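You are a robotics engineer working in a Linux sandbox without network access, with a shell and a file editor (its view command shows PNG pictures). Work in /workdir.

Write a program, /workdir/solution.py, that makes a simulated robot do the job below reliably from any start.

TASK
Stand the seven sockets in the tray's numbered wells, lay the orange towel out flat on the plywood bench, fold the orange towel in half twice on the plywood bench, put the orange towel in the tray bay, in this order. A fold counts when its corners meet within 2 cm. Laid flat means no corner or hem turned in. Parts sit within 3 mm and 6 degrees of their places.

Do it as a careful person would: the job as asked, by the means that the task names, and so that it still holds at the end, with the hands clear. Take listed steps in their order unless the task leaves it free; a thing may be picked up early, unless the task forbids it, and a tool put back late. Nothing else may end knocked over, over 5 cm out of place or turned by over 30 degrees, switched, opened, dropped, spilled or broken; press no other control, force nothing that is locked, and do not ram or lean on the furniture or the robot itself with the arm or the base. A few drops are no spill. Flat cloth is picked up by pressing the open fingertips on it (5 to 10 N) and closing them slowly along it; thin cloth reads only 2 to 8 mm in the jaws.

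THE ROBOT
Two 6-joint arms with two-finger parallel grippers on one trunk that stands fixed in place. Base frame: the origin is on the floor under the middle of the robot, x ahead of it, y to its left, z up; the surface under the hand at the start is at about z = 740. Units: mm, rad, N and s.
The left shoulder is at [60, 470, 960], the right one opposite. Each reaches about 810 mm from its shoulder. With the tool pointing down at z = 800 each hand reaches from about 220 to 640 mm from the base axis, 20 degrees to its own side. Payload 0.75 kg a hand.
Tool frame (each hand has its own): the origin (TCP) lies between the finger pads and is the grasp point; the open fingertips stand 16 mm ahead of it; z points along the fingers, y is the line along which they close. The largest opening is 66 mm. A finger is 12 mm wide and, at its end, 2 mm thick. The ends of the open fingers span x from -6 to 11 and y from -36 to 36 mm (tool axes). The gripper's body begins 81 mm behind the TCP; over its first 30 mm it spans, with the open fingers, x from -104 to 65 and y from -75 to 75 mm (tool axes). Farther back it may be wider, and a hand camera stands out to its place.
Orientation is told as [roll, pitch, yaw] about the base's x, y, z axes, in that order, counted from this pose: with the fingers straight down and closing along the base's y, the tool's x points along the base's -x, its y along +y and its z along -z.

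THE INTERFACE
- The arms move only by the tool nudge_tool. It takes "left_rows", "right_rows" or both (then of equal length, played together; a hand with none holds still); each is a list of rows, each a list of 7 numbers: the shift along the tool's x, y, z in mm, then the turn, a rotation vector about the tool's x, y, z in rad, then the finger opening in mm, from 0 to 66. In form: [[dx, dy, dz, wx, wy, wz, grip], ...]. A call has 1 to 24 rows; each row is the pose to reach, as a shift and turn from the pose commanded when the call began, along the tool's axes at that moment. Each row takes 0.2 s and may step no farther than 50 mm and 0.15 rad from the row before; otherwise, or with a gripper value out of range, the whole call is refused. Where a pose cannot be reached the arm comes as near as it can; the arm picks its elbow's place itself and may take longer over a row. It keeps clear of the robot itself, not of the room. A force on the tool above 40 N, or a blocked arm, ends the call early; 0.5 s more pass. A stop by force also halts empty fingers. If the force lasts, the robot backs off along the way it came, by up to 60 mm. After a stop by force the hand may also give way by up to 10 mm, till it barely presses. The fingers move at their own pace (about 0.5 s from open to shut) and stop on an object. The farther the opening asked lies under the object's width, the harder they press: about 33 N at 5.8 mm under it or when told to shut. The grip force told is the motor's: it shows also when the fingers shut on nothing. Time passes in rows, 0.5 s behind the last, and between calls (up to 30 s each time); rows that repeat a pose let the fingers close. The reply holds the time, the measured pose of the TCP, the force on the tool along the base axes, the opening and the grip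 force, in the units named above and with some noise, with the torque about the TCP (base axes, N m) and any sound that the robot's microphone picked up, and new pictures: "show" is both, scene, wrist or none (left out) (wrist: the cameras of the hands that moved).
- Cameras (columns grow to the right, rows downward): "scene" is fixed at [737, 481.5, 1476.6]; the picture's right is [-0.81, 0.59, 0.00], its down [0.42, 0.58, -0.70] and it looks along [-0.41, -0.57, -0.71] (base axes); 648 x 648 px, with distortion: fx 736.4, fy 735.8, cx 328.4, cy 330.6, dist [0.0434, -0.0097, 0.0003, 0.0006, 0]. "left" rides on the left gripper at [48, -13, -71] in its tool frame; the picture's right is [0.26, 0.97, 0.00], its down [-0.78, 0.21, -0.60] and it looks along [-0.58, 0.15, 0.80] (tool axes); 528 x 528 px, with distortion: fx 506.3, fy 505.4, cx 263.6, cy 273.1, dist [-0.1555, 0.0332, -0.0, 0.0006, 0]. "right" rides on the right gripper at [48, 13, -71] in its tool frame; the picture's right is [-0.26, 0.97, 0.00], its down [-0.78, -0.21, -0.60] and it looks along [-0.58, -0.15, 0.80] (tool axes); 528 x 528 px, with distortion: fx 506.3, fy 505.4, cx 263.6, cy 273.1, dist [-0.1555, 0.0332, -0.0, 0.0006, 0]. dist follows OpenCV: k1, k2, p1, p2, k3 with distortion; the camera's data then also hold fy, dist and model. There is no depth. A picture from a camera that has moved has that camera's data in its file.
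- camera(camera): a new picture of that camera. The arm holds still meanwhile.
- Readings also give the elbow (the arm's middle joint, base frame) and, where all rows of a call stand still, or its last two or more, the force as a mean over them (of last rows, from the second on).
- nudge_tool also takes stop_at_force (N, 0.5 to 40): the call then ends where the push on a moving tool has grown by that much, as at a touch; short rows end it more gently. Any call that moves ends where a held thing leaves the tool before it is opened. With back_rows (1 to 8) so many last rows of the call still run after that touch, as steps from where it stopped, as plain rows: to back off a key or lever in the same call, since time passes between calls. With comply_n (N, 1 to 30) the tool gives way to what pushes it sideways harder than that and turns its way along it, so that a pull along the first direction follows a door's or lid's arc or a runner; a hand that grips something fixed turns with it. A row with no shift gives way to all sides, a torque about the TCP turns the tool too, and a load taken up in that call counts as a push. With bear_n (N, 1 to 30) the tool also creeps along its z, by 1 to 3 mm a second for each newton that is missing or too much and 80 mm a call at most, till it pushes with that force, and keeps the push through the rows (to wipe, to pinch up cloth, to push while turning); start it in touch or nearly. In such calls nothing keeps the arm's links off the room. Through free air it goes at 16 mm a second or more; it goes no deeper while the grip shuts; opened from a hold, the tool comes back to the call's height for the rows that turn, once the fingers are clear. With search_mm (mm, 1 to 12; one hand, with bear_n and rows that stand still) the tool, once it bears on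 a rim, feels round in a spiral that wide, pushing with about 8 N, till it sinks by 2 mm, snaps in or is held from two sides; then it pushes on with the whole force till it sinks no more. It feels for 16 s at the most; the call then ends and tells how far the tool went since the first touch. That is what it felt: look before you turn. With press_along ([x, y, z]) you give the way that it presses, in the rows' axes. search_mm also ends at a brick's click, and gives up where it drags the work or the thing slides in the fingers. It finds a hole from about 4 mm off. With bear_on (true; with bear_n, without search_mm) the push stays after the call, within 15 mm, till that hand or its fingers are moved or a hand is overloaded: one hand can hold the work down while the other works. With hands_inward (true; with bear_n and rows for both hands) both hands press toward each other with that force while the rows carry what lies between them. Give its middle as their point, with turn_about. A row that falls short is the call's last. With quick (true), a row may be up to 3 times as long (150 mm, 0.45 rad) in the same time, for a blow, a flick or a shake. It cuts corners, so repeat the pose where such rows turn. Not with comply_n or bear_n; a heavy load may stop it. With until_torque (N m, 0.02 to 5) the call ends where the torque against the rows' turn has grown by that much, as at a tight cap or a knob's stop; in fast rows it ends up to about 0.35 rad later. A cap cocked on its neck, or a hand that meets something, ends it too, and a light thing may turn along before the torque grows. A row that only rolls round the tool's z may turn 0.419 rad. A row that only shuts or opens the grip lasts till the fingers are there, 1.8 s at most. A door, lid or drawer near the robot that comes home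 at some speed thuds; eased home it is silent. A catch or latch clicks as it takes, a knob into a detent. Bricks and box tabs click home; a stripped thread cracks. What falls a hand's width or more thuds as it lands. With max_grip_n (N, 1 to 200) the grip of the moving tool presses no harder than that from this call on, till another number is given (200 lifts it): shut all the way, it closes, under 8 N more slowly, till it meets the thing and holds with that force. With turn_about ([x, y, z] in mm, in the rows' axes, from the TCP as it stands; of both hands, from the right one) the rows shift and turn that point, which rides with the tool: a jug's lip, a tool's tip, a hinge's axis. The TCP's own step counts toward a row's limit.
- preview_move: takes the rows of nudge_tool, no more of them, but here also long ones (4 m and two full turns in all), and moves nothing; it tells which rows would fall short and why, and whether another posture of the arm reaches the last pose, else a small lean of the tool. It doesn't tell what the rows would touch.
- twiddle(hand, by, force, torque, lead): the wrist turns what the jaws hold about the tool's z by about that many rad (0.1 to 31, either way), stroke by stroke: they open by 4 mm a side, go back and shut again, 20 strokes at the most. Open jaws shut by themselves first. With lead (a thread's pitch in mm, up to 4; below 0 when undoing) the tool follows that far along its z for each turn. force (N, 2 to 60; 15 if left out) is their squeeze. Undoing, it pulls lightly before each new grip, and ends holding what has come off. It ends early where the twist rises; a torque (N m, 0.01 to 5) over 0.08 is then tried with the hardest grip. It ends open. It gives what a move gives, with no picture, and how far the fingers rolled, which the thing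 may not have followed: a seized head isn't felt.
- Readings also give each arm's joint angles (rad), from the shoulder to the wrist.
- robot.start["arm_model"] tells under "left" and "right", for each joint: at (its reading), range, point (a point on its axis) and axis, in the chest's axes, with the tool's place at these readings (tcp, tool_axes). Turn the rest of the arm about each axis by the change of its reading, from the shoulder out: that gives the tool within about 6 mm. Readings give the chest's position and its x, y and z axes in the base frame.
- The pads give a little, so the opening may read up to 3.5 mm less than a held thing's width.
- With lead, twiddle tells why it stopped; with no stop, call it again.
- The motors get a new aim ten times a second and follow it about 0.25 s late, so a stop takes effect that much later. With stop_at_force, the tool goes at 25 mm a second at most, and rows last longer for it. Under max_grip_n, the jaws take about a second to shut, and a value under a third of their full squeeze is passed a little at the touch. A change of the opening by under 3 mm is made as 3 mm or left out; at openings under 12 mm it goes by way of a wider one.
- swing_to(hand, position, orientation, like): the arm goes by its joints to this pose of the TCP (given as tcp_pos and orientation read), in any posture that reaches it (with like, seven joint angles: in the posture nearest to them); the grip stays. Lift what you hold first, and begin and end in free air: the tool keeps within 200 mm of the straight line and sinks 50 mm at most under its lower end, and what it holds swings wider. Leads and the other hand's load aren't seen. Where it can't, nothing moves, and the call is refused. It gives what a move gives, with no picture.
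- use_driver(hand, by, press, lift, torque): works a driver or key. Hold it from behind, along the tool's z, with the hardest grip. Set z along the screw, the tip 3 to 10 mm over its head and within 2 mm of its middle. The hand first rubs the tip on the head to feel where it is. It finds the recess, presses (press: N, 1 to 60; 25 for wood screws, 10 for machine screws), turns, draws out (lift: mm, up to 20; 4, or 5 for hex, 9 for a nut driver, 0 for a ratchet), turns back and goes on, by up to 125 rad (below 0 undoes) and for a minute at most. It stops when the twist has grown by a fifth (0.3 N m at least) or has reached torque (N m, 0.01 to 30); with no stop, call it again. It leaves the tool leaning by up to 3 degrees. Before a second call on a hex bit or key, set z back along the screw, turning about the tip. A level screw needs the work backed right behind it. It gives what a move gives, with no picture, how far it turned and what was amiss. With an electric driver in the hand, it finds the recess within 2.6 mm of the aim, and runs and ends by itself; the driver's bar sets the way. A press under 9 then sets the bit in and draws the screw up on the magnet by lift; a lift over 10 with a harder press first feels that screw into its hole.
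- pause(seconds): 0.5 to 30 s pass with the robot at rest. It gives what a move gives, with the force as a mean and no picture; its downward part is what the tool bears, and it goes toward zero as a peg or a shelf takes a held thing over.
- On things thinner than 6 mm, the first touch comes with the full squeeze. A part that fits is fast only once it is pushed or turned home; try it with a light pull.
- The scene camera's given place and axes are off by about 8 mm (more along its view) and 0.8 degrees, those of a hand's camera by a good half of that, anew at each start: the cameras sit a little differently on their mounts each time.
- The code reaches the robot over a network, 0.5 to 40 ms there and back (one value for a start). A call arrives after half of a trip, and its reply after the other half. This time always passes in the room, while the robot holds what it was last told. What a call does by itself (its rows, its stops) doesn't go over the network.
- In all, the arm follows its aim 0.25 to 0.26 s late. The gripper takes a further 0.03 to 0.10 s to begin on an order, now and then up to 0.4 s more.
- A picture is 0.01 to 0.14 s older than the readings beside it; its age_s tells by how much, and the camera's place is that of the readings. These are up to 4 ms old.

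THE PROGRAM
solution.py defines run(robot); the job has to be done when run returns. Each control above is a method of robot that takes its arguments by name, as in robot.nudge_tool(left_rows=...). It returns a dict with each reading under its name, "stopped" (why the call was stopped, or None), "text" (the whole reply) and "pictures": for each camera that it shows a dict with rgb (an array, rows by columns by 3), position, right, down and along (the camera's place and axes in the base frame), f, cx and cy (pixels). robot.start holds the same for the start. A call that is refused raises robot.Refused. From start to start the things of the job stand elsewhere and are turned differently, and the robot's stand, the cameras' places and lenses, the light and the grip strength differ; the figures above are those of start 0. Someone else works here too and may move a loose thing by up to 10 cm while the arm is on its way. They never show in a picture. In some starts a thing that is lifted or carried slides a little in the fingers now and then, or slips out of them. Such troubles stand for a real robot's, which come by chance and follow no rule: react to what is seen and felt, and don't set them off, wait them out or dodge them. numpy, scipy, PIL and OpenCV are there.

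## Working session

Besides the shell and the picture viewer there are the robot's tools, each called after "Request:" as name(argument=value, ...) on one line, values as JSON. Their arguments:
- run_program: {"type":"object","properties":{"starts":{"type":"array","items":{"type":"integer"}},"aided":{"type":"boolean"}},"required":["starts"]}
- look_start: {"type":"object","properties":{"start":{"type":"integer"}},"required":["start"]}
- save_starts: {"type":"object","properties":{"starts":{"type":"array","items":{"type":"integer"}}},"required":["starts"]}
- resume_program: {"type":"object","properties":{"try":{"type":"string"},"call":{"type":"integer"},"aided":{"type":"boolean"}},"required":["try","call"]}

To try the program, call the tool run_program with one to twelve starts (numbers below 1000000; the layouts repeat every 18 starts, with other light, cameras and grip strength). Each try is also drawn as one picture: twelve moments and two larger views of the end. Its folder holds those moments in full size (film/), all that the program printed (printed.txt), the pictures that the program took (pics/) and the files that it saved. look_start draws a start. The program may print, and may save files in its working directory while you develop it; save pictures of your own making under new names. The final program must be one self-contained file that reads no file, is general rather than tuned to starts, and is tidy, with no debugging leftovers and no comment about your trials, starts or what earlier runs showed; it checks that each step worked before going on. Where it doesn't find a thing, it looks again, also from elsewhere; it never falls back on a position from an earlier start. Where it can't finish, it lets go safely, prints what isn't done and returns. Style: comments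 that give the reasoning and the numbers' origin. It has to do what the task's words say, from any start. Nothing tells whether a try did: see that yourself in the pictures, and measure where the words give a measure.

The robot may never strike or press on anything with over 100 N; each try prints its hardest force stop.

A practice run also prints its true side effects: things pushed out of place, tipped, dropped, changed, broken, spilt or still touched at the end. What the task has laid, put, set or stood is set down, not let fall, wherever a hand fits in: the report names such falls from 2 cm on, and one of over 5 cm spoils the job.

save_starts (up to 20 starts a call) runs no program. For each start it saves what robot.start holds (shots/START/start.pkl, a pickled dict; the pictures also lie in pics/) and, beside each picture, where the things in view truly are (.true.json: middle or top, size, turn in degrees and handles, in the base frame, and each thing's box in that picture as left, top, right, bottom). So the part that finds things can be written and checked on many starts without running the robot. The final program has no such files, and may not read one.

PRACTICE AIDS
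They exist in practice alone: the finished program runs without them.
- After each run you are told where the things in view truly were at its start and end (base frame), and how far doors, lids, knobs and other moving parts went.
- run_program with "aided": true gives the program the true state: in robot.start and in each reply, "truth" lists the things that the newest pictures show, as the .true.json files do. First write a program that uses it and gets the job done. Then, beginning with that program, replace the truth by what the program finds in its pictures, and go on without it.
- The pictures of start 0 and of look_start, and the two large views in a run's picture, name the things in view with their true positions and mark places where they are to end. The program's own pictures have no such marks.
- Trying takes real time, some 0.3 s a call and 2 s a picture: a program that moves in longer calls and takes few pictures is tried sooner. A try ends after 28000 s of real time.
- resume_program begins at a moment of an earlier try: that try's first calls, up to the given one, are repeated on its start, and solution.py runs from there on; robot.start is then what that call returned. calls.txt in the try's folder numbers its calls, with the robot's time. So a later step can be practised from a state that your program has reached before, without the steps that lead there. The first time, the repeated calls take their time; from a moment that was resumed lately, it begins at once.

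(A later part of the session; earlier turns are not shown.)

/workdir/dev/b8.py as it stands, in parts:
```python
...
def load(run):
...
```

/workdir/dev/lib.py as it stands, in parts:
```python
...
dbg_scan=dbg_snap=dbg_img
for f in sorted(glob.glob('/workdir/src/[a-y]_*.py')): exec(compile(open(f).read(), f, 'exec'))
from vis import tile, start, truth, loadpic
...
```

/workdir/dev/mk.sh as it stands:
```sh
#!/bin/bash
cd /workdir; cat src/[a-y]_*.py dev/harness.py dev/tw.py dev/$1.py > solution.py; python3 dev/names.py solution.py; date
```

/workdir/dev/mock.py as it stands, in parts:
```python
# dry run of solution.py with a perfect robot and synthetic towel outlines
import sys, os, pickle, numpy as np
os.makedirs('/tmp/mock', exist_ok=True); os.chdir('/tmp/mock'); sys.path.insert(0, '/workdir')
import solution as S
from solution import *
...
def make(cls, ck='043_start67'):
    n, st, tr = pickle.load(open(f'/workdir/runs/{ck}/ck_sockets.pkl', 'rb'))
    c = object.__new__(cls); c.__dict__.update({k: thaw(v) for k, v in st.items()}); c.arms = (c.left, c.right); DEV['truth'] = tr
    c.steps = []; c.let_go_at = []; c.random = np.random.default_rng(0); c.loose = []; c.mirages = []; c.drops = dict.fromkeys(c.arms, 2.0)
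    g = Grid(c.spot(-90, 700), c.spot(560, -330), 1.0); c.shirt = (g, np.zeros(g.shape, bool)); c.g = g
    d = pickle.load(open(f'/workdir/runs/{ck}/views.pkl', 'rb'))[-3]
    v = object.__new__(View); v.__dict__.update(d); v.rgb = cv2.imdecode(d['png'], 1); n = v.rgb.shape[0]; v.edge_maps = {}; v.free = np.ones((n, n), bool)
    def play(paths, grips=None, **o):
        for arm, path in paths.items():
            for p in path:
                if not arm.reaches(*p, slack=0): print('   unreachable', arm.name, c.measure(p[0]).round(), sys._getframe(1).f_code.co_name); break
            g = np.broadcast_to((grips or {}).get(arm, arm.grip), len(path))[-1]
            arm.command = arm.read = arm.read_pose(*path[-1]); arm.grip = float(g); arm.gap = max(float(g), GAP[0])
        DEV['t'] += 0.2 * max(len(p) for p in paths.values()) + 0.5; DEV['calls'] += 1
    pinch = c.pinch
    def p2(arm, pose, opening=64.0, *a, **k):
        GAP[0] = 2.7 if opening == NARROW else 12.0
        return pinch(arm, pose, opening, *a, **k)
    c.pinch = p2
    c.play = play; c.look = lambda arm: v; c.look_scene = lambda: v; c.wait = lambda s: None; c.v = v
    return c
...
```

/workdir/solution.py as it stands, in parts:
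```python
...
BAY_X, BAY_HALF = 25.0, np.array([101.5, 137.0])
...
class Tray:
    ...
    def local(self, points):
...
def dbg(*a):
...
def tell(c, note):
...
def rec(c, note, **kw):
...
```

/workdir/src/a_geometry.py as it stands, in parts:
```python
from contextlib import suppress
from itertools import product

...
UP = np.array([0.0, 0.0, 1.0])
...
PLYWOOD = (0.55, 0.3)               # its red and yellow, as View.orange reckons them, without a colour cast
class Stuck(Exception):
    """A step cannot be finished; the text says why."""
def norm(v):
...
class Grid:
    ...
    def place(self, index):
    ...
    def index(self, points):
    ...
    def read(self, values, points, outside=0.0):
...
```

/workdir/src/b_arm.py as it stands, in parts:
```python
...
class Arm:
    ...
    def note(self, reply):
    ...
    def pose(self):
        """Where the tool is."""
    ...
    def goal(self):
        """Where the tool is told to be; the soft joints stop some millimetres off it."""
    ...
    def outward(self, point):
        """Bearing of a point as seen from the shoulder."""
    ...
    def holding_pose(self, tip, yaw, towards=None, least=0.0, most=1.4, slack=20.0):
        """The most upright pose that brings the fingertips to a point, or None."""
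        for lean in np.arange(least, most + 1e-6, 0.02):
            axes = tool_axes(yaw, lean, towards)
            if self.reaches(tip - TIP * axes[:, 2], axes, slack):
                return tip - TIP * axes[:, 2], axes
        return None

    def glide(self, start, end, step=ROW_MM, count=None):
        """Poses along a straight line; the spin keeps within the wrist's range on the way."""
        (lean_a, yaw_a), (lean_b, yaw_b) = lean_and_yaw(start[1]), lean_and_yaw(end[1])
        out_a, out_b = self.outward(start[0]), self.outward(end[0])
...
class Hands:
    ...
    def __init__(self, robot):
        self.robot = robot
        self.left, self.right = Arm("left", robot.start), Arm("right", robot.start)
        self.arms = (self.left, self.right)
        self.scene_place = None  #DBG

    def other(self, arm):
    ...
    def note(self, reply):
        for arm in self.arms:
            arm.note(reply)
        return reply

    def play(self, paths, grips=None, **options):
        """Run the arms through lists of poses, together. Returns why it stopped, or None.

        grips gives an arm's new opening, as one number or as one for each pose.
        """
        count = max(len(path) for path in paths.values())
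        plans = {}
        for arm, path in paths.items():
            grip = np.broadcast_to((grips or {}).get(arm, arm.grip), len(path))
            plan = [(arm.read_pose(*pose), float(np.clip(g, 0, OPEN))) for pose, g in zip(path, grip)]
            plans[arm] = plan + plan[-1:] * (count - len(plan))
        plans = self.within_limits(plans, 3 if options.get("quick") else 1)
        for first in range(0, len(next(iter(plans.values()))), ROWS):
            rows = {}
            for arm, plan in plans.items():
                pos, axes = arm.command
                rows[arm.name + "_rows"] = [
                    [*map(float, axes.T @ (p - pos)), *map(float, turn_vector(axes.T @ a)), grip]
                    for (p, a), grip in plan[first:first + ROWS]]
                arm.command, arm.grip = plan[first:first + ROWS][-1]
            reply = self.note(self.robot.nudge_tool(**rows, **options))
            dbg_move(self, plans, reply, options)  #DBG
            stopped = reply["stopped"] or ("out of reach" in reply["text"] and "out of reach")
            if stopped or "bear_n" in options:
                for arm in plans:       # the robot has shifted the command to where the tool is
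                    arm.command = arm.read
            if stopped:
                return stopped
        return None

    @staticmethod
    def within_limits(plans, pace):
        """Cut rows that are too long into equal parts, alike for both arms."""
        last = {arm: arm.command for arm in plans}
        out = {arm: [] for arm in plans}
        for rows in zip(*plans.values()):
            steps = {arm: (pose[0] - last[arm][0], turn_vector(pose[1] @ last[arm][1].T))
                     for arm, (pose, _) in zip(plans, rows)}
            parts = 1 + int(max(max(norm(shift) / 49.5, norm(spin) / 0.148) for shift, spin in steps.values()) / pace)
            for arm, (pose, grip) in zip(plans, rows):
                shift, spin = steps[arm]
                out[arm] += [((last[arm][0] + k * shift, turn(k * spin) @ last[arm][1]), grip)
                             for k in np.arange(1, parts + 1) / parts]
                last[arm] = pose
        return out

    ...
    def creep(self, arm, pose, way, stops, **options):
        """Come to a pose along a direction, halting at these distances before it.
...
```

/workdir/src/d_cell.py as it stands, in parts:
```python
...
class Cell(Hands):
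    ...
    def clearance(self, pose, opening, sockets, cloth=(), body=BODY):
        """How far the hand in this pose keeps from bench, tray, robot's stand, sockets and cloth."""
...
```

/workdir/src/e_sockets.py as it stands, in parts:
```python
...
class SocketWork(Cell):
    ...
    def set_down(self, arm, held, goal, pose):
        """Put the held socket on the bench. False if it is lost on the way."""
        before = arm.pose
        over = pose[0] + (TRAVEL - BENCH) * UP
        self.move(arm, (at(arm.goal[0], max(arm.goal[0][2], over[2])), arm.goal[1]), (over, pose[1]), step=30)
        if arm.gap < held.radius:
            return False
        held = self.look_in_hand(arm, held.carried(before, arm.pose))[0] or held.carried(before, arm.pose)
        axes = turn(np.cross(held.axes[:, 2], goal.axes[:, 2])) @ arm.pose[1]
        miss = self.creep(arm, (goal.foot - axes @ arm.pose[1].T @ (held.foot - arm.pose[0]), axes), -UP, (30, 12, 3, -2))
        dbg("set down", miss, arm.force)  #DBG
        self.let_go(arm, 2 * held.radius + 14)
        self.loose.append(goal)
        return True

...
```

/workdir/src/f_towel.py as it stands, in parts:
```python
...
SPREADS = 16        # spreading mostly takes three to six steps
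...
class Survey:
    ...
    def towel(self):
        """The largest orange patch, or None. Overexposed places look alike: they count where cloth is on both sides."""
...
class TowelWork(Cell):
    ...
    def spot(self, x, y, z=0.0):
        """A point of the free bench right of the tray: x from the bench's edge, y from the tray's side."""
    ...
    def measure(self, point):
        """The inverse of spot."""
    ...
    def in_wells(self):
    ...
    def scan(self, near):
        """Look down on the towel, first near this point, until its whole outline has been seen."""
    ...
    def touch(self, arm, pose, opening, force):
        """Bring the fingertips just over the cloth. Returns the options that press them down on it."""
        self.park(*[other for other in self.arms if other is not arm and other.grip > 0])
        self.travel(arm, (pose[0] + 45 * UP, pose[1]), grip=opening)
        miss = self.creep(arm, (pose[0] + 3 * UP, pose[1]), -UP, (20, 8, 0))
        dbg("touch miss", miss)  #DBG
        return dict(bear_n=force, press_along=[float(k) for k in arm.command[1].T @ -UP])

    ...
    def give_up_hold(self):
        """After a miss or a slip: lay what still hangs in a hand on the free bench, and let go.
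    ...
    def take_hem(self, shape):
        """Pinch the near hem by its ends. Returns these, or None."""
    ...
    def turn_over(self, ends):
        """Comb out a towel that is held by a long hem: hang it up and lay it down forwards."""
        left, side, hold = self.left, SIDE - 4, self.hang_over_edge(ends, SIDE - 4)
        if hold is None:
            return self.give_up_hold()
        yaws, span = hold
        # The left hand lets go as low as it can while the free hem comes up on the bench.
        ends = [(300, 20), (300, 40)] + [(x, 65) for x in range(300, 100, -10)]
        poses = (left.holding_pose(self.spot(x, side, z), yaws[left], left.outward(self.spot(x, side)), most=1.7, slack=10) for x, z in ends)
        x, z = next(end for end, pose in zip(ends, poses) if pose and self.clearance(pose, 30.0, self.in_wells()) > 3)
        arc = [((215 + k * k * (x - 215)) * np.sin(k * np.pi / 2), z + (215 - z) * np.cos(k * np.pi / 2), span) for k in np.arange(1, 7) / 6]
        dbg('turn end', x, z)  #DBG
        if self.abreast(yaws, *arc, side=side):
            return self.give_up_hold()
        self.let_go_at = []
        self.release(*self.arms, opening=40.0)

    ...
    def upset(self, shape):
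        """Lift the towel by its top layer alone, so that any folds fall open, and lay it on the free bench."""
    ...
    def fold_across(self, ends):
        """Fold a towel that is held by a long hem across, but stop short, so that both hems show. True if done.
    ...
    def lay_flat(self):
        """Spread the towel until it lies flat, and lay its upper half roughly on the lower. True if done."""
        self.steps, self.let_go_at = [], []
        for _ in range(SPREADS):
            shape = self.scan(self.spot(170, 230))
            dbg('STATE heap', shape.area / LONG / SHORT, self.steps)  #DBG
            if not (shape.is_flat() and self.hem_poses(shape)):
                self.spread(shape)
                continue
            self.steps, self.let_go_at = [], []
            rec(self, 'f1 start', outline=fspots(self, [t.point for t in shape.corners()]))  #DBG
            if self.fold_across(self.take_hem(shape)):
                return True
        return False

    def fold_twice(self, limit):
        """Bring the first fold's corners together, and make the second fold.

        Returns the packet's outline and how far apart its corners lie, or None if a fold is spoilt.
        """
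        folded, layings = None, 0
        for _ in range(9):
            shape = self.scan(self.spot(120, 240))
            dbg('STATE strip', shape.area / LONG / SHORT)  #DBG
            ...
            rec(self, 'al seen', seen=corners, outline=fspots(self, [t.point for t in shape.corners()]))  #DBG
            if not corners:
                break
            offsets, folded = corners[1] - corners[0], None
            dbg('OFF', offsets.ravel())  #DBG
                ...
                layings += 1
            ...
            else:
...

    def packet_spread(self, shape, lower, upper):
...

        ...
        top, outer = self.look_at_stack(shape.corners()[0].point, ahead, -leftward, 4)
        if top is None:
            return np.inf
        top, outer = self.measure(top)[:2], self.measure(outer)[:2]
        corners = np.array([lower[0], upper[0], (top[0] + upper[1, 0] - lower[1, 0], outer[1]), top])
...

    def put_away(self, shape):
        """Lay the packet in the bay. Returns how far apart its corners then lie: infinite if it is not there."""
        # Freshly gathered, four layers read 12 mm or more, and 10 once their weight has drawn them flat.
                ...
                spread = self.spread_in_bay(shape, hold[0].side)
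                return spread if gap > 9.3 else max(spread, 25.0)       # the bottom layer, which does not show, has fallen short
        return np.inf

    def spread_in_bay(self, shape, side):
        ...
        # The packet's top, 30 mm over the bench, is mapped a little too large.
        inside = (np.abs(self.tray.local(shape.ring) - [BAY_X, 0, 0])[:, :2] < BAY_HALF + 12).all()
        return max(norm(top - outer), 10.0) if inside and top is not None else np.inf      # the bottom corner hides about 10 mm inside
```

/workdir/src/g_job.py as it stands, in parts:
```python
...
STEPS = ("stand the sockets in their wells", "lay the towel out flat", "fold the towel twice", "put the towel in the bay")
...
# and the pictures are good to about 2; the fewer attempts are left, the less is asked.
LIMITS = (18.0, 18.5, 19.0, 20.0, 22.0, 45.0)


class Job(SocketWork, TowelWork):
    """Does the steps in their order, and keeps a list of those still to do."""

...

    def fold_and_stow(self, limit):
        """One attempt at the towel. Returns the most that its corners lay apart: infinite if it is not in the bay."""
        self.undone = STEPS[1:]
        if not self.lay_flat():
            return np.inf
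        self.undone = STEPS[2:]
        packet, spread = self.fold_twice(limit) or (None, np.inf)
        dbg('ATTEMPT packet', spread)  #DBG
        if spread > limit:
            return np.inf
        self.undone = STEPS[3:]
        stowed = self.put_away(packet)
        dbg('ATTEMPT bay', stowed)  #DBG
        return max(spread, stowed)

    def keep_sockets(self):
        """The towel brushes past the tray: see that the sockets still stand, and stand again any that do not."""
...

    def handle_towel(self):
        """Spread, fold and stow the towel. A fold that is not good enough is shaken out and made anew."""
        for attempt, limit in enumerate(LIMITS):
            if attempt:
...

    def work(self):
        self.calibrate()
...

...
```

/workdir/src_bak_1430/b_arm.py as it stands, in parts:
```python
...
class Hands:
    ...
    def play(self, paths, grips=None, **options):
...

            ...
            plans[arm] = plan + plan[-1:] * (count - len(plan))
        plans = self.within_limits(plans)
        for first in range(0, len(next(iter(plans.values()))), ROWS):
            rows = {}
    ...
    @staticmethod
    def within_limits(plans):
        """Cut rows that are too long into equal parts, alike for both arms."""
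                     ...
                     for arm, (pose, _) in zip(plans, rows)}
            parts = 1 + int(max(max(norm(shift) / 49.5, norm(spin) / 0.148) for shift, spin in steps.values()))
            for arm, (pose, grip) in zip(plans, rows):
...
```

```bash
cd /workdir; python3 - <<'E'
def sub(path, *pairs):
    s=open(path).read()
    for a,b in pairs:
        assert s.count(a)==1,(path,a,s.count(a))
        s=s.replace(a,b)
    open(path,'w').write(s)
sub('src/a_geometry.py',("from contextlib import suppress\n",'''"""Stands seven sockets in the tray's wells, spreads the towel, folds it twice and lays it in the bay.

1. Calibration. The readings are some degrees off the truth, so each hand's camera looks at the
   tray from several postures, and the arms' errors are solved for together with the tray's place.
2. Sockets are found and sized by their edges, looked at again from close by and in the fingers,
   and felt into their wells. One that has fallen over is righted first.
3. The towel is hung from a corner, shaken out between the hands and combed over the bench's edge
   until its outline is the whole rectangle.
4. The first fold is made with both hands and corrected until its corners meet; the second with
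   one. The packet is then carried into the bay by its open end.

Every step is checked in pictures or by the fingers' gap, and made anew if it did not work.
Lengths are in mm, angles in rad, forces in N, all in the base frame unless said otherwise.
"""

from contextlib import suppress
'''))
sub('src/b_arm.py',("        self.arms = (self.left, self.right)\n","        self.arms = (self.left, self.right)\n        self.time = 0.0\n"),
 ("        for arm in self.arms:\n            arm.note(reply)\n        return reply\n","        for arm in self.arms:\n            arm.note(reply)\n        self.time = reply[\"t\"]\n        return reply\n"),
 ("        plans = self.within_limits(plans, 3 if options.get(\"quick\") else 1)\n","        plans = self.within_limits(plans)\n"),
 ("    def within_limits(plans, pace):","    def within_limits(plans):"),
 ("for shift, spin in steps.values()) / pace)","for shift, spin in steps.values()))"))
sub('src/e_sockets.py',("        miss = self.creep(arm, (goal.foot - axes @ arm.pose[1].T","        self.creep(arm, (goal.foot - axes @ arm.pose[1].T"))
sub('src/f_towel.py',("        miss = self.creep(arm, (pose[0] + 3 * UP, pose[1]), -UP, (20, 8, 0))\n        dbg(\"touch miss\", miss)  #DBG\n","        self.creep(arm, (pose[0] + 3 * UP, pose[1]), -UP, (20, 8, 0))\n"))
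s=open('src/g_job.py').read()
a=s.index("LIMITS = "); b=s.index("class Job")
s=s[:a]+'''LIMITS = (18.0, 18.5, 19.0, 19.5, 20.0, 45.0)
PATIENCE = 2400.0       # seconds after which the next attempt is the last; one takes about 550


'''+s[b:]
a=s.index("    def fold_and_stow"); b=s.index("    def keep_sockets")
s=s[:a]+'''    def fold_and_stow(self, limit):
        """One attempt at the towel. Returns the most that its corners lay apart, which is within limit."""
        self.undone = STEPS[1:]
        self.lay_flat()
        self.undone = STEPS[2:]
        packet, folded = self.fold_twice(limit)
        if folded > limit:
            raise Stuck(f"folded, its corners lie about {folded:.0f} mm apart")
        self.undone = STEPS[3:]
        stowed = self.put_away(packet)
        if stowed > limit:
            raise Stuck(f"in the bay, its corners lie about {stowed:.0f} mm apart")
        return max(folded, stowed)

'''+s[b:]
a=s.index("        for attempt, limit in enumerate(LIMITS):"); b=s.index("    def work(self)")
s=s[:a]+'''        for limit in LIMITS:
            limit = LIMITS[-1] if self.time > PATIENCE else limit
            try:
                return self.fold_and_stow(limit)
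            except Stuck as trouble:
                if limit == LIMITS[-1]:
                    raise
                print(f"Beginning the towel again after {self.time:.0f} s: {trouble}.")
            self.give_up_hold()
            self.undone = STEPS[1:]
            self.upset(self.scan(self.spot(140, 100)))
            with suppress(Stuck):       # the towel may only hide a socket; the last check tells
                self.keep_sockets()

'''+s[b:]
open('src/g_job.py','w').write(s)
sub('src/f_towel.py',
 ('and lay its upper half roughly on the lower. True if done."""','and lay its upper half roughly on the lower."""'),
 ("            if self.fold_across(self.take_hem(shape)):\n                return True\n        return False\n","            if self.fold_across(self.take_hem(shape)):\n                return\n        raise Stuck(f\"it does not lie flat after {SPREADS} steps\")\n"),
 ("how far apart its corners lie, or None if a fold is spoilt.","how far apart its corners lie."),
 ("            if not corners:\n                break\n            offsets","            if not corners:\n                raise Stuck(\"a fold is spoilt\")\n            offsets"),
 ("            else:\n                break\n        return None\n\n    def packet_spread","            else:\n                break\n        raise Stuck(f\"after {layings} corrections, the first fold's corners lie about {np.linalg.norm(offsets, axis=1).max():.0f} mm apart\")\n\n    def packet_spread"),
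 ("        if top is None:\n            return np.inf\n        top, outer = self.measure(top)","        if top is None:\n            raise Stuck(\"the folded towel's top corner does not show\")\n        top, outer = self.measure(top)"),
 ("Returns how far apart its corners then lie: infinite if it is not there.","Returns how far apart its corners then lie."),
 ("has fallen short\n        return np.inf\n","has fallen short\n        raise Stuck(\"the folded towel did not get into the bay whole\")\n"),
 ("""        inside = (np.abs(self.tray.local(shape.ring) - [BAY_X, 0, 0])[:, :2] < BAY_HALF + 12).all()
        return max(norm(top - outer), 10.0) if inside and top is not None else np.inf      # the bottom corner hides about 10 mm inside""",
  """        if (np.abs(self.tray.local(shape.ring) - [BAY_X, 0, 0])[:, :2] > BAY_HALF + 12).any():
            raise Stuck("the towel hangs out of the bay")
        if top is None:
            raise Stuck("the towel's top corner does not show in the bay")
        return max(norm(top - outer), 10.0)     # the bottom corner hides about 10 mm inside"""))
E
grep -n "quick" src/*.py; cat > dev/final.sh <<'E'
#!/bin/bash
cd /workdir; python3 - <<'P'
import glob,re
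s='\n\n\n'.join(''.join(l for l in open(f) if not l.rstrip().endswith('#DBG')).strip('\n') for f in sorted(glob.glob('src/[a-y]_*.py')))+'\n'
s=re.sub(r'\n{4,}','\n\n\n',s)
open('solution.py','w').write(s)
P
python3 dev/names.py solution.py; python3 -c "import solution"; grep -n -i "dbg\|rec(\|tell(\|DEV\b\|pickle\|open(\|fspots\|truth\b.*\[" solution.py; wc solution.py; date
E
chmod +x dev/final.sh; dev/final.sh; cat dev/names.py | head -40; python3 -m pyflakes solution.py 2>&1 | head; awk 'length>150' solution.py | wc -l; awk 'length>140' solution.py | wc -l; sed -n '/^# The job/,$p' solution.py
```

```text
  2392  17546 131511 solution.py
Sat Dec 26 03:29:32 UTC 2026
import sys, dis, builtins, types, re
src=open(sys.argv[1]).read(); code=compile(src,'s','exec')
defined=set(dir(builtins))|{'__file__'}
for i in dis.get_instructions(code):
    if i.opname in('STORE_NAME','STORE_GLOBAL'): defined.add(i.argval)
def walk(c):
    local={i.argval for i in dis.get_instructions(c) if i.opname=='STORE_NAME'}
    for i in dis.get_instructions(c):
        if i.opname in('LOAD_GLOBAL','LOAD_NAME') and i.argval not in defined|local|{'__name__'}: print('UNDEFINED',i.argval,'in',c.co_name,i.positions.lineno)
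    for k in c.co_consts:
        if isinstance(k,types.CodeType): walk(k)
walk(code)
attrs=set(re.findall(r'def (\w+)',src))|set(re.findall(r'self\.(\w+)(?=[^\n]*=)',src))
for a in sorted(set(re.findall(r'\b(?:self|c)\.(\w+)',src))-attrs-{'__dict__'}): print('attr?',a)
python3.13: No module named pyflakes
0
7
# The job
# ======================================================================================

STEPS = ("stand the sockets in their wells", "lay the towel out flat", "fold the towel twice", "put the towel in the bay")
# How far apart the towel's corners may seem in each attempt at folding it. The task allows 20 mm
# and the pictures are good to about 2; the fewer attempts are left, the less is asked.
LIMITS = (18.0, 18.5, 19.0, 19.5, 20.0, 45.0)
PATIENCE = 2400.0       # seconds after which the next attempt is the last; one takes about 550


class Job(SocketWork, TowelWork):
    """Does the steps in their order, and keeps a list of those still to do."""

    def __init__(self, robot):
        super().__init__(robot)
        self.undone = STEPS

    def fold_and_stow(self, limit):
        """One attempt at the towel. Returns the most that its corners lay apart, which is within limit."""
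        self.undone = STEPS[1:]
        self.lay_flat()
        self.undone = STEPS[2:]
        packet, folded = self.fold_twice(limit)
        if folded > limit:
            raise Stuck(f"folded, its corners lie about {folded:.0f} mm apart")
        self.undone = STEPS[3:]
        stowed = self.put_away(packet)
        if stowed > limit:
            raise Stuck(f"in the bay, its corners lie about {stowed:.0f} mm apart")
        return max(folded, stowed)

    def keep_sockets(self):
        """The towel brushes past the tray: see that the sockets still stand, and stand again any that do not."""
        self.review_wells()
        if self.unseated():
            self.stand_sockets()

    def handle_towel(self):
        """Spread, fold and stow the towel. A fold that is not good enough is shaken out and made anew."""
        for limit in LIMITS:
            limit = LIMITS[-1] if self.time > PATIENCE else limit
            try:
                return self.fold_and_stow(limit)
            except Stuck as trouble:
                if limit == LIMITS[-1]:
                    raise
                print(f"Beginning the towel again after {self.time:.0f} s: {trouble}.")
            self.give_up_hold()
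            self.undone = STEPS[1:]
            self.upset(self.scan(self.spot(140, 100)))
            with suppress(Stuck):       # the towel may only hide a socket; the last check tells
                self.keep_sockets()

    def work(self):
        self.calibrate()
        self.stand_sockets()
        self.park(*self.arms)
        spread = self.handle_towel()
        self.undone = STEPS[:1]
        self.keep_sockets()
        self.undone = STEPS[2:3]
        if spread > 20:
            raise Stuck(f"the towel is in the bay, but its corners lie about {spread:.0f} mm apart")
        print(f"Done: the sockets stand in their wells, and the towel lies in the bay with its corners within about {spread:.0f} mm.")

    def withdraw(self):
        """Set down whatever a hand still holds, and take the hands clear."""
        for arm in self.arms:
            if arm.grip == 0 and arm.gap > 15:      # a socket: the folded towel reads less
                self.shift(arm, (BENCH + GRASP_HEIGHT - arm.tip[2]) * UP, step=8, stop_at_force=8)
                self.let_go(arm, arm.gap + 14)
        self.give_up_hold()
        self.park(*self.arms)


def run(robot):
    job = Job(robot)
    try:
        job.work()
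    except Exception as trouble:    # whatever it is, the hands still have to let go
        print(f"Not done: {'; '.join(job.undone)} ({trouble}).")
    job.withdraw()
```

```bash
cd /workdir; python3 - <<'E'
s=open('src/f_towel.py').read()
a="        x, z = next(end for end, pose in zip(ends, poses) if pose and self.clearance(pose, 30.0, self.in_wells()) > 3)\n"
assert a in s
s=s.replace(a,"        x, z = next((end for end, pose in zip(ends, poses) if pose and self.clearance(pose, 30.0, self.in_wells()) > 3), ends[-1])\n")
open('src/f_towel.py','w').write(s)
s=open('dev/mock.py').read()
s=s.replace("c.loose = [];","c.loose = []; c.time = 0.0; c.left.wood = list(PLYWOOD); c.right.wood = list(PLYWOOD);").replace("v.edge_maps = {};","v.edge_maps = {}; v.wood = list(PLYWOOD);")
open('dev/mock.py','w').write(s)
E
grep -n "\['t'\]\|\[\"t\"\]" dev/harness.py | head -5; grep -n "next(" src/*.py | grep -v "None)\|iter(" | cut -c1-190; cd dev; ./mk.sh t19; timeout 500 python3 m5.py 2>&1 | grep -v "^ *\(touch\|pinch\|pressed\|TOWEL\|fits\|stack\)" | cut -c1-200 | head -40; tail -5 /tmp/mock/log.txt; grep "st pinched" -B3 /tmp/mock/log.txt | tail -8 | cut -c1-200; python3 -c "
import pickle; r=pickle.load(open('/tmp/mock/rec.pkl','rb')); print([(x['inset'],x['over'],x['opening']) for x in r if x['note']=='st pinched'])"
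```

```text
6:    print(f"[{DEV['calls']} {DEV['t']:.0f}s]", *[f'{x:.2f}' if isinstance(x, float) else x for x in a], file=LOG, flush=True)
18:        DEV['t'] = res.get('t', DEV['t'])
src/e_sockets.py:339:        goal = next((goal for limit in (4, 6) for goal, then in steps
src/f_towel.py:447:        far = next(x for x in range(390, 150, -5)
src/f_towel.py:575:        x, z = next((end for end, pose in zip(ends, poses) if pose and self.clearance(pose, 30.0, self.in_wells()) > 3), ends[-1])
src/f_towel.py:656:        return next((pose[1] for pose in poses if pose), arm.goal[1])
src/f_towel.py:669:            turned = next((a for a in leant if arm.reaches(tip - TIP * a[:, 2], a, 8)), leant[0])
src/f_towel.py:708:        upper = next((x for x in range(86, 70, -4) if self.end_pose(self.left, self.spot(x + 10, side, 9), ahead, NARROW, 3.0)), 70)
UNDEFINED miss in set_down 1371
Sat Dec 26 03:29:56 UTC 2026
047_start115 [503.2  21.6 740. ]
153 [('f1 start', ''), ('f1 drawn', 82), ('hem over', ''), ('hem laid', ''), ('al seen', ''), ('al start', ''), ('al pinched', ''), ('hem over', ''), ('hem laid', ''), ('al seen', ''), ('f2 start', ''
    f2 over [[80.0, -522.0, 274.0], [84.0, 69.0, 30.0]] [[0.24, -0.07, -0.97], [-0.0, -0.46, -0.89]]
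    st pinched [[80.0, -522.0, 274.0], [78.0, 79.0, 5.0]] [[0.24, -0.07, -0.97], [0.0, -0.56, -0.83]]
    st over [[80.0, -522.0, 274.0], [313.0, -81.0, 39.0]] [[0.24, -0.07, -0.97], [0.06, 0.51, -0.86]]
047_start105 [503.2  66.3 740. ]
157 [('f1 start', ''), ('f1 drawn', 86), ('hem over', ''), ('hem laid', ''), ('al seen', ''), ('al start', ''), ('al pinched', ''), ('hem over', ''), ('hem laid', ''), ('al seen', ''), ('f2 start', ''
    f2 over [[78.0, -476.0, 274.0], [84.0, 69.0, 30.0]] [[0.24, -0.07, -0.97], [-0.01, -0.46, -0.89]]
    st pinched [[78.0, 78.0, 7.0], [84.0, 322.0, 274.0]] [[0.35, -0.53, -0.77], [0.24, 0.07, -0.97]]
    st over [[238.0, -209.0, 39.0], [84.0, 322.0, 274.0]] [[-0.0, -0.51, -0.86], [0.24, 0.07, -0.97]]
048_start121 [502.6  82.4 740. ]
157 [('f1 start', ''), ('f1 drawn', 86), ('hem over', ''), ('hem laid', ''), ('al seen', ''), ('al start', ''), ('al pinched', ''), ('hem over', ''), ('hem laid', ''), ('al seen', ''), ('f2 start', ''
    f2 over [[76.0, -458.0, 274.0], [84.0, 69.0, 30.0]] [[0.24, -0.07, -0.97], [-0.01, -0.46, -0.89]]
    st pinched [[78.0, 78.0, 6.0], [90.0, 339.0, 274.0]] [[0.11, -0.56, -0.82], [0.24, 0.07, -0.97]]
    st over [[237.0, -209.0, 39.0], [90.0, 339.0, 274.0]] [[-0.01, -0.51, -0.86], [0.24, 0.07, -0.97]]
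047_start101 [552.2 125.3 740. ]
   unreachable right [ 85.  45. 150.] park
155 [('f1 start', ''), ('f1 drawn', 86), ('hem over', ''), ('hem laid', ''), ('al seen', ''), ('al start', ''), ('al pinched', ''), ('hem over', ''), ('hem laid', ''), ('al seen', ''), ('f2 start', ''
    f2 over [[33.0, -420.0, 274.0], [85.0, 69.0, 30.0]] [[0.24, -0.07, -0.97], [0.0, -0.46, -0.89]]
    st pinched [[78.0, 78.0, 6.0], [28.0, 378.0, 274.0]] [[0.07, -0.56, -0.82], [0.24, 0.07, -0.97]]
    st over [[237.0, -209.0, 39.0], [28.0, 378.0, 274.0]] [[0.0, -0.51, -0.86], [0.24, 0.07, -0.97]]
047_start91 [507.1 220.9 740. ]
   unreachable right [74. 50. 41.] let_fall
154 [('f1 start', ''), ('f1 drawn', 86), ('hem over', ''), ('hem laid', ''), ('al seen', ''), ('al start', ''), ('al pinched', ''), ('hem over', ''), ('hem laid', ''), ('al seen', ''), ('f2 start', ''
    f2 over [[74.0, -320.0, 274.0], [84.0, 70.0, 30.0]] [[0.24, -0.07, -0.97], [0.65, -0.36, -0.67]]
    st pinched [[78.0, 79.0, 5.0], [86.0, 477.0, 274.0]] [[-0.01, -0.56, -0.83], [0.24, 0.07, -0.97]]
    st over [[238.0, -209.0, 39.0], [86.0, 477.0, 274.0]] [[-0.01, -0.51, -0.86], [0.24, 0.07, -0.97]]
048_start125 [560.6 171.3 740. ]
   unreachable right [318. 296. 150.] park
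   unreachable right [78. 45. 43.] let_fall
154 [('f1 start', ''), ('f1 drawn', 86), ('hem over', ''), ('hem laid', ''), ('al seen', ''), ('al start', ''), ('al pinched', ''), ('hem over', ''), ('hem laid', ''), ('al seen', ''), ('f2 start', ''
    f2 over [[20.0, -370.0, 274.0], [84.0, 69.0, 30.0]] [[0.24, -0.07, -0.97], [0.37, -0.43, -0.82]]
    st pinched [[78.0, 78.0, 5.0], [30.0, 428.0, 274.0]] [[-0.01, -0.56, -0.83], [0.24, 0.07, -0.97]]
    st over [[237.0, -209.0, 39.0], [30.0, 428.0, 274.0]] [[-0.01, -0.51, -0.86], [0.24, 0.07, -0.97]]
[453 150s] TOWEL st over [[42, 24, 5], [42, 241, 5], [187, 241, 5], [187, 24, 5]] open 0.26 top 801.00 tips [[237, -209, 39], [30, 428, 274]] [12.0, 66.0]
[455 154s] TOWEL st laid [[42, 24, 5], [42, 241, 5], [187, 241, 5], [187, 24, 5]] open 0.26 top 801.00 tips [[238, -228, 109], [30, 428, 274]] [50.0, 66.0]
[455 154s] STATE bay 0.25 12.00
[455 154s] fits 217.00 145.00 [-1.7 -2.3 -1.7 -2.3] 1.21 0.99
[455 154s] TOWEL bay seen [[190, -250, 5], [190, -33, 5], [335, -33, 5], [335, -250, 5]] open 0.26 top 801.00 tips [[238, -228, 109], [30, 428, 274]] [50.0, 66.0]
[372 134s] pressed [331.7  28.9 749.9] outer z 3.00 [2.  0.  1.1]
[373 140s] pinch left tip [331.2  -0.1 745.3] lean 0.21 force [2.  0.  1.1] GAP 12.00
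[373 140s] TOWEL st pinched [[42, 24, 5], [42, 241, 5], [187, 241, 5], [187, 24, 5]] open 0.28 top 805.00 tips [[78, 79, 5], [86, 477, 274]] [12.0, 66.0]
--
[442 123s] TOWEL packet seen [[42, 24, 5], [42, 241, 5], [187, 241, 5], [187, 24, 5]] open 0.26 top 801.00 tips [[20, -370, 274], [84, 52, 100]] [66.0, 46.0]
[448 134s] pressed [385.9 -20.9 749.9] outer z 3.00 [ 2.  -0.1  0.9]
[449 139s] pinch left tip [385.5 -49.8 745.3] lean 0.21 force [ 2.  -0.1  0.9] GAP 12.00
[449 139s] TOWEL st pinched [[42, 24, 5], [42, 241, 5], [187, 241, 5], [187, 24, 5]] open 0.26 top 801.00 tips [[78, 78, 5], [30, 428, 274]] [12.0, 66.0]
[(35, 0.6, 66.0), (35, 0.6, 66.0), (35, 0.6, 66.0), (35, 0.6, 66.0), (35, 0.6, 66.0), (35, 0.6, 66.0)]
```

```bash
cd /workdir; python3 - <<'E'
s=open('src/f_towel.py').read()
a='''        far = next(x for x in range(390, 150, -5)
                   if left.holding_pose(self.spot(x, side, 260), yaws[left], left.outward(self.spot(x, side)), most=1.7, slack=10))
'''
assert a in s
s=s.replace(a,'''        far = next((x for x in range(390, 150, -5)
                    if left.holding_pose(self.spot(x, side, 260), yaws[left], left.outward(self.spot(x, side)), most=1.7, slack=10)), 150)
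''')
open('src/f_towel.py','w').write(s)
E
grep -n "miss" src/e_sockets.py | grep DBG; sed -i '/dbg(.*set down.*miss/d' src/e_sockets.py; sed -n '300,306p' runs/063_start162/calls.txt | cut -c1-700; ls runs/063_start162/pics | wc -l; ls runs/063_start162/pics | sed -n '20,26p'; cat runs/063_start162/pics/$(ls runs/063_start162/pics | grep json | sed -n 12p) | head -c 900; sed -n 1,60p dev/harness.py
```

```text
359:        dbg("pick miss", miss)  #DBG
415:            dbg("   sink", step, miss)  #DBG
461:        dbg("set down", miss, arm.force)  #DBG
300 478.1 s nudge_tool
301 479.0 s nudge_tool
302 480.0 s nudge_tool
303 481.7 s nudge_tool
304 486.3 s nudge_tool
305 491.2 s nudge_tool
306 492.4 s nudge_tool
318
017_left.png
020_left.json
020_left.png
022_left.json
022_left.png
026_left.json
026_left.png
{"position": [432.1, 267.0, 997.7], "right": [0.2867, -0.8671, 0.4073], "down": [-0.945, -0.1862, 0.2689], "along": [-0.1574, -0.462, -0.8728], "f": 506.3, "cx": 263.6, "cy": 273.1, "fy": 505.4, "dist": [-0.1555, 0.0332, -0.0, 0.0006, 0], "model": "radial", "age_s": 0.028}# ---- development only ----
import pickle, time, os, traceback, sys
np.set_printoptions(precision=1, suppress=True, linewidth=220)
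LOG = open('log.txt', 'w'); PICS = []; DEV = {'calls': 0, 'tag': '', 'truth': {}, 't': 0, 'n': {}}
def dbg(*a):
    print(f"[{DEV['calls']} {DEV['t']:.0f}s]", *[f'{x:.2f}' if isinstance(x, float) else x for x in a], file=LOG, flush=True)
def dbg_move(hands, plans, reply, options):
    for arm in plans:
        p, R = arm.pose; g, G = arm.goal
        dbg('   mv', arm.name[0], 'tip', arm.tip, 'goal-p', g - p, 'rot', np.degrees(turn_vector(G @ R.T)), 'F', arm.force, 'gap', arm.gap,
            reply['stopped'] or '', [l for l in reply['text'].split('\n') if not l.startswith(('left_', 'right_', 'chest', 't:')) and 'joints allow' not in l] or '')
def dbg_img(name, img):
    DEV['k'] = DEV.get('k', 0) + 1
    cv2.imwrite(f"dbg_{DEV['calls']:03d}_{name}.jpg", img[..., ::-1] if img.ndim == 3 else img)
class Spy:
    def __init__(s, robot): s.r = robot; s.start = robot.start; s.Refused = robot.Refused; s.note(robot.start)
    def note(s, res):
        DEV['t'] = res.get('t', DEV['t'])
        for t in res.get('truth', None) or []: DEV['truth'][t['name']] = t
    def __getattr__(s, name):
        def call(**kw):
            res = getattr(s.r, name)(**kw); DEV['calls'] += 1; s.note(res); return res
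        return call
def spy_pictures():
    def wrap_(fn, kind):
        def inner(self, *a):
            v = fn(self, *a); DEV['tag'] = sys._getframe(1).f_code.co_name
            cam = a[0].name if a else 'scene'
            PICS.append(dict(call=DEV['calls'], cam=cam, tag=DEV['tag'], png=cv2.imencode('.png', v.rgb, [cv2.IMWRITE_PNG_COMPRESSION, 1])[1], pos=v.pos, axes=v.axes, focal=v.focal, centre=v.centre, dist=v.dist,
                             free=np.packbits(v.free), truth=dict(DEV['truth']), poses={m.name: (*m.pose, m.gap) for m in self.arms}, tray=self.tray and (*self.tray.pos[:2], self.tray.yaw)))
            return v
        return inner
    Hands.look = wrap_(Hands.look, 'hand'); Hands.look_scene = wrap_(Hands.look_scene, 'scene')
spy_pictures()
def freeze(o):
    if isinstance(o, (Arm, Tray)): return {'__cls__': type(o).__name__, **o.__dict__}
    return o
def thaw(o):
    if isinstance(o, dict) and '__cls__' in o:
        x = object.__new__(globals()[o['__cls__']]); x.__dict__.update({k: v for k, v in o.items() if k != '__cls__'}); return x
    return o
def checkpoint(cell, name):
    st = {k: freeze(v) for k, v in cell.__dict__.items() if k not in ('robot', 'arms') and isinstance(freeze(v), (dict, tuple, list, set, float, int, np.ndarray, type(None))) and k not in ('loose',)}
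    try: pickle.dump((DEV['calls'], st, DEV['truth']), open(f'ck_{name}.pkl', 'wb'))
    except Exception as e: dbg('checkpoint failed', e)
    dbg('CHECKPOINT', name, DEV['calls'])
def restore(robot, cls, base=None, call=0):
    import glob
    best, dist = None, 10
    for f in [] if base else sorted(glob.glob('/workdir/runs/*/ck_*.pkl'), key=os.path.getmtime):
        n, st, tr = pickle.load(open(f, 'rb'))
        if 'left_tcp_pos' not in robot.start: continue
        d = max(np.abs(st[h]['read'][0] - robot.start[h + '_tcp_pos']).max() for h in ('left', 'right'))
        if d <= dist + 0.01: best, dist = (f, n, st, tr), d
    dbg('match', dist, robot.start.get('t'), robot.start.get('left_tcp_pos'), robot.start.get('right_tcp_pos'))
    if base: best = (base, call, *pickle.load(open(glob.glob(f'/workdir/runs/{base}*/ck_*.pkl')[0], 'rb'))[1:])
    f, n, st, tr = best
    cell = object.__new__(cls); cell.__dict__.update({k: thaw(v) for k, v in st.items()}); cell.robot = robot; cell.arms = (cell.left, cell.right)
    if base:
        for arm in cell.arms: arm.note(robot.start); arm.command = arm.read; arm.grip = 0.0 if arm.gap < 20 else arm.gap
```

```bash
cd /workdir && grep -n "set down" src/e_sockets.py; cat dev/final.sh; wc -l src/*.py
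```

```text
#!/bin/bash
cd /workdir; python3 - <<'P'
import glob,re
s='\n\n\n'.join(''.join(l for l in open(f) if not l.rstrip().endswith('#DBG')).strip('\n') for f in sorted(glob.glob('src/[a-y]_*.py')))+'\n'
s=re.sub(r'\n{4,}','\n\n\n',s)
open('solution.py','w').write(s)
P
python3 dev/names.py solution.py; python3 -c "import solution"; grep -n -i "dbg\|rec(\|tell(\|DEV\b\|pickle\|open(\|fspots\|truth\b.*\[" solution.py; wc solution.py; date
   307 src/a_geometry.py
   255 src/b_arm.py
   205 src/c_tray.py
   143 src/d_cell.py
   529 src/e_sockets.py
   921 src/f_towel.py
    86 src/g_job.py
  2446 total
```

```bash
cd /workdir && dev/final.sh && cat src/g_job.py && grep -n "DBG" src/*.py | wc -l
```

```text
  2392  17548 131531 solution.py
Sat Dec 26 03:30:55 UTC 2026


# ======================================================================================
# The job
# ======================================================================================

STEPS = ("stand the sockets in their wells", "lay the towel out flat", "fold the towel twice", "put the towel in the bay")
# How far apart the towel's corners may seem in each attempt at folding it. The task allows 20 mm
# and the pictures are good to about 2; the fewer attempts are left, the less is asked.
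LIMITS = (18.0, 18.5, 19.0, 19.5, 20.0, 45.0)
PATIENCE = 2400.0       # seconds after which the next attempt is the last; one takes about 550


class Job(SocketWork, TowelWork):
    """Does the steps in their order, and keeps a list of those still to do."""

    def __init__(self, robot):
        super().__init__(robot)
        self.undone = STEPS

    def fold_and_stow(self, limit):
        """One attempt at the towel. Returns the most that its corners lay apart, which is within limit."""
        self.undone = STEPS[1:]
        self.lay_flat()
        self.undone = STEPS[2:]
        packet, folded = self.fold_twice(limit)
        if folded > limit:
            raise Stuck(f"folded, its corners lie about {folded:.0f} mm apart")
        self.undone = STEPS[3:]
        stowed = self.put_away(packet)
        if stowed > limit:
            raise Stuck(f"in the bay, its corners lie about {stowed:.0f} mm apart")
        return max(folded, stowed)

    def keep_sockets(self):
        """The towel brushes past the tray: see that the sockets still stand, and stand again any that do not."""
        self.review_wells()
        dbg('KEEP', self.unseated())  #DBG
        if self.unseated():
            self.stand_sockets()

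    def handle_towel(self):
        """Spread, fold and stow the towel. A fold that is not good enough is shaken out and made anew."""
        for limit in LIMITS:
            limit = LIMITS[-1] if self.time > PATIENCE else limit
            try:
                return self.fold_and_stow(limit)
            except Stuck as trouble:
                if limit == LIMITS[-1]:
                    raise
                print(f"Beginning the towel again after {self.time:.0f} s: {trouble}.")
            self.give_up_hold()
            self.undone = STEPS[1:]
            self.upset(self.scan(self.spot(140, 100)))
            with suppress(Stuck):       # the towel may only hide a socket; the last check tells
                self.keep_sockets()

    def work(self):
        self.calibrate()
        self.stand_sockets()
        self.park(*self.arms)
        spread = self.handle_towel()
        self.undone = STEPS[:1]
        self.keep_sockets()
        self.undone = STEPS[2:3]
        if spread > 20:
            raise Stuck(f"the towel is in the bay, but its corners lie about {spread:.0f} mm apart")
        print(f"Done: the sockets stand in their wells, and the towel lies in the bay with its corners within about {spread:.0f} mm.")

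    def withdraw(self):
        """Set down whatever a hand still holds, and take the hands clear."""
        for arm in self.arms:
            if arm.grip == 0 and arm.gap > 15:      # a socket: the folded towel reads less
                self.shift(arm, (BENCH + GRASP_HEIGHT - arm.tip[2]) * UP, step=8, stop_at_force=8)
                self.let_go(arm, arm.gap + 14)
        self.give_up_hold()
        self.park(*self.arms)


def run(robot):
    job = Job(robot)
    try:
        job.work()
    except Exception as trouble:    # whatever it is, the hands still have to let go
        print(f"Not done: {'; '.join(job.undone)} ({trouble}).")
    job.withdraw()
60
```

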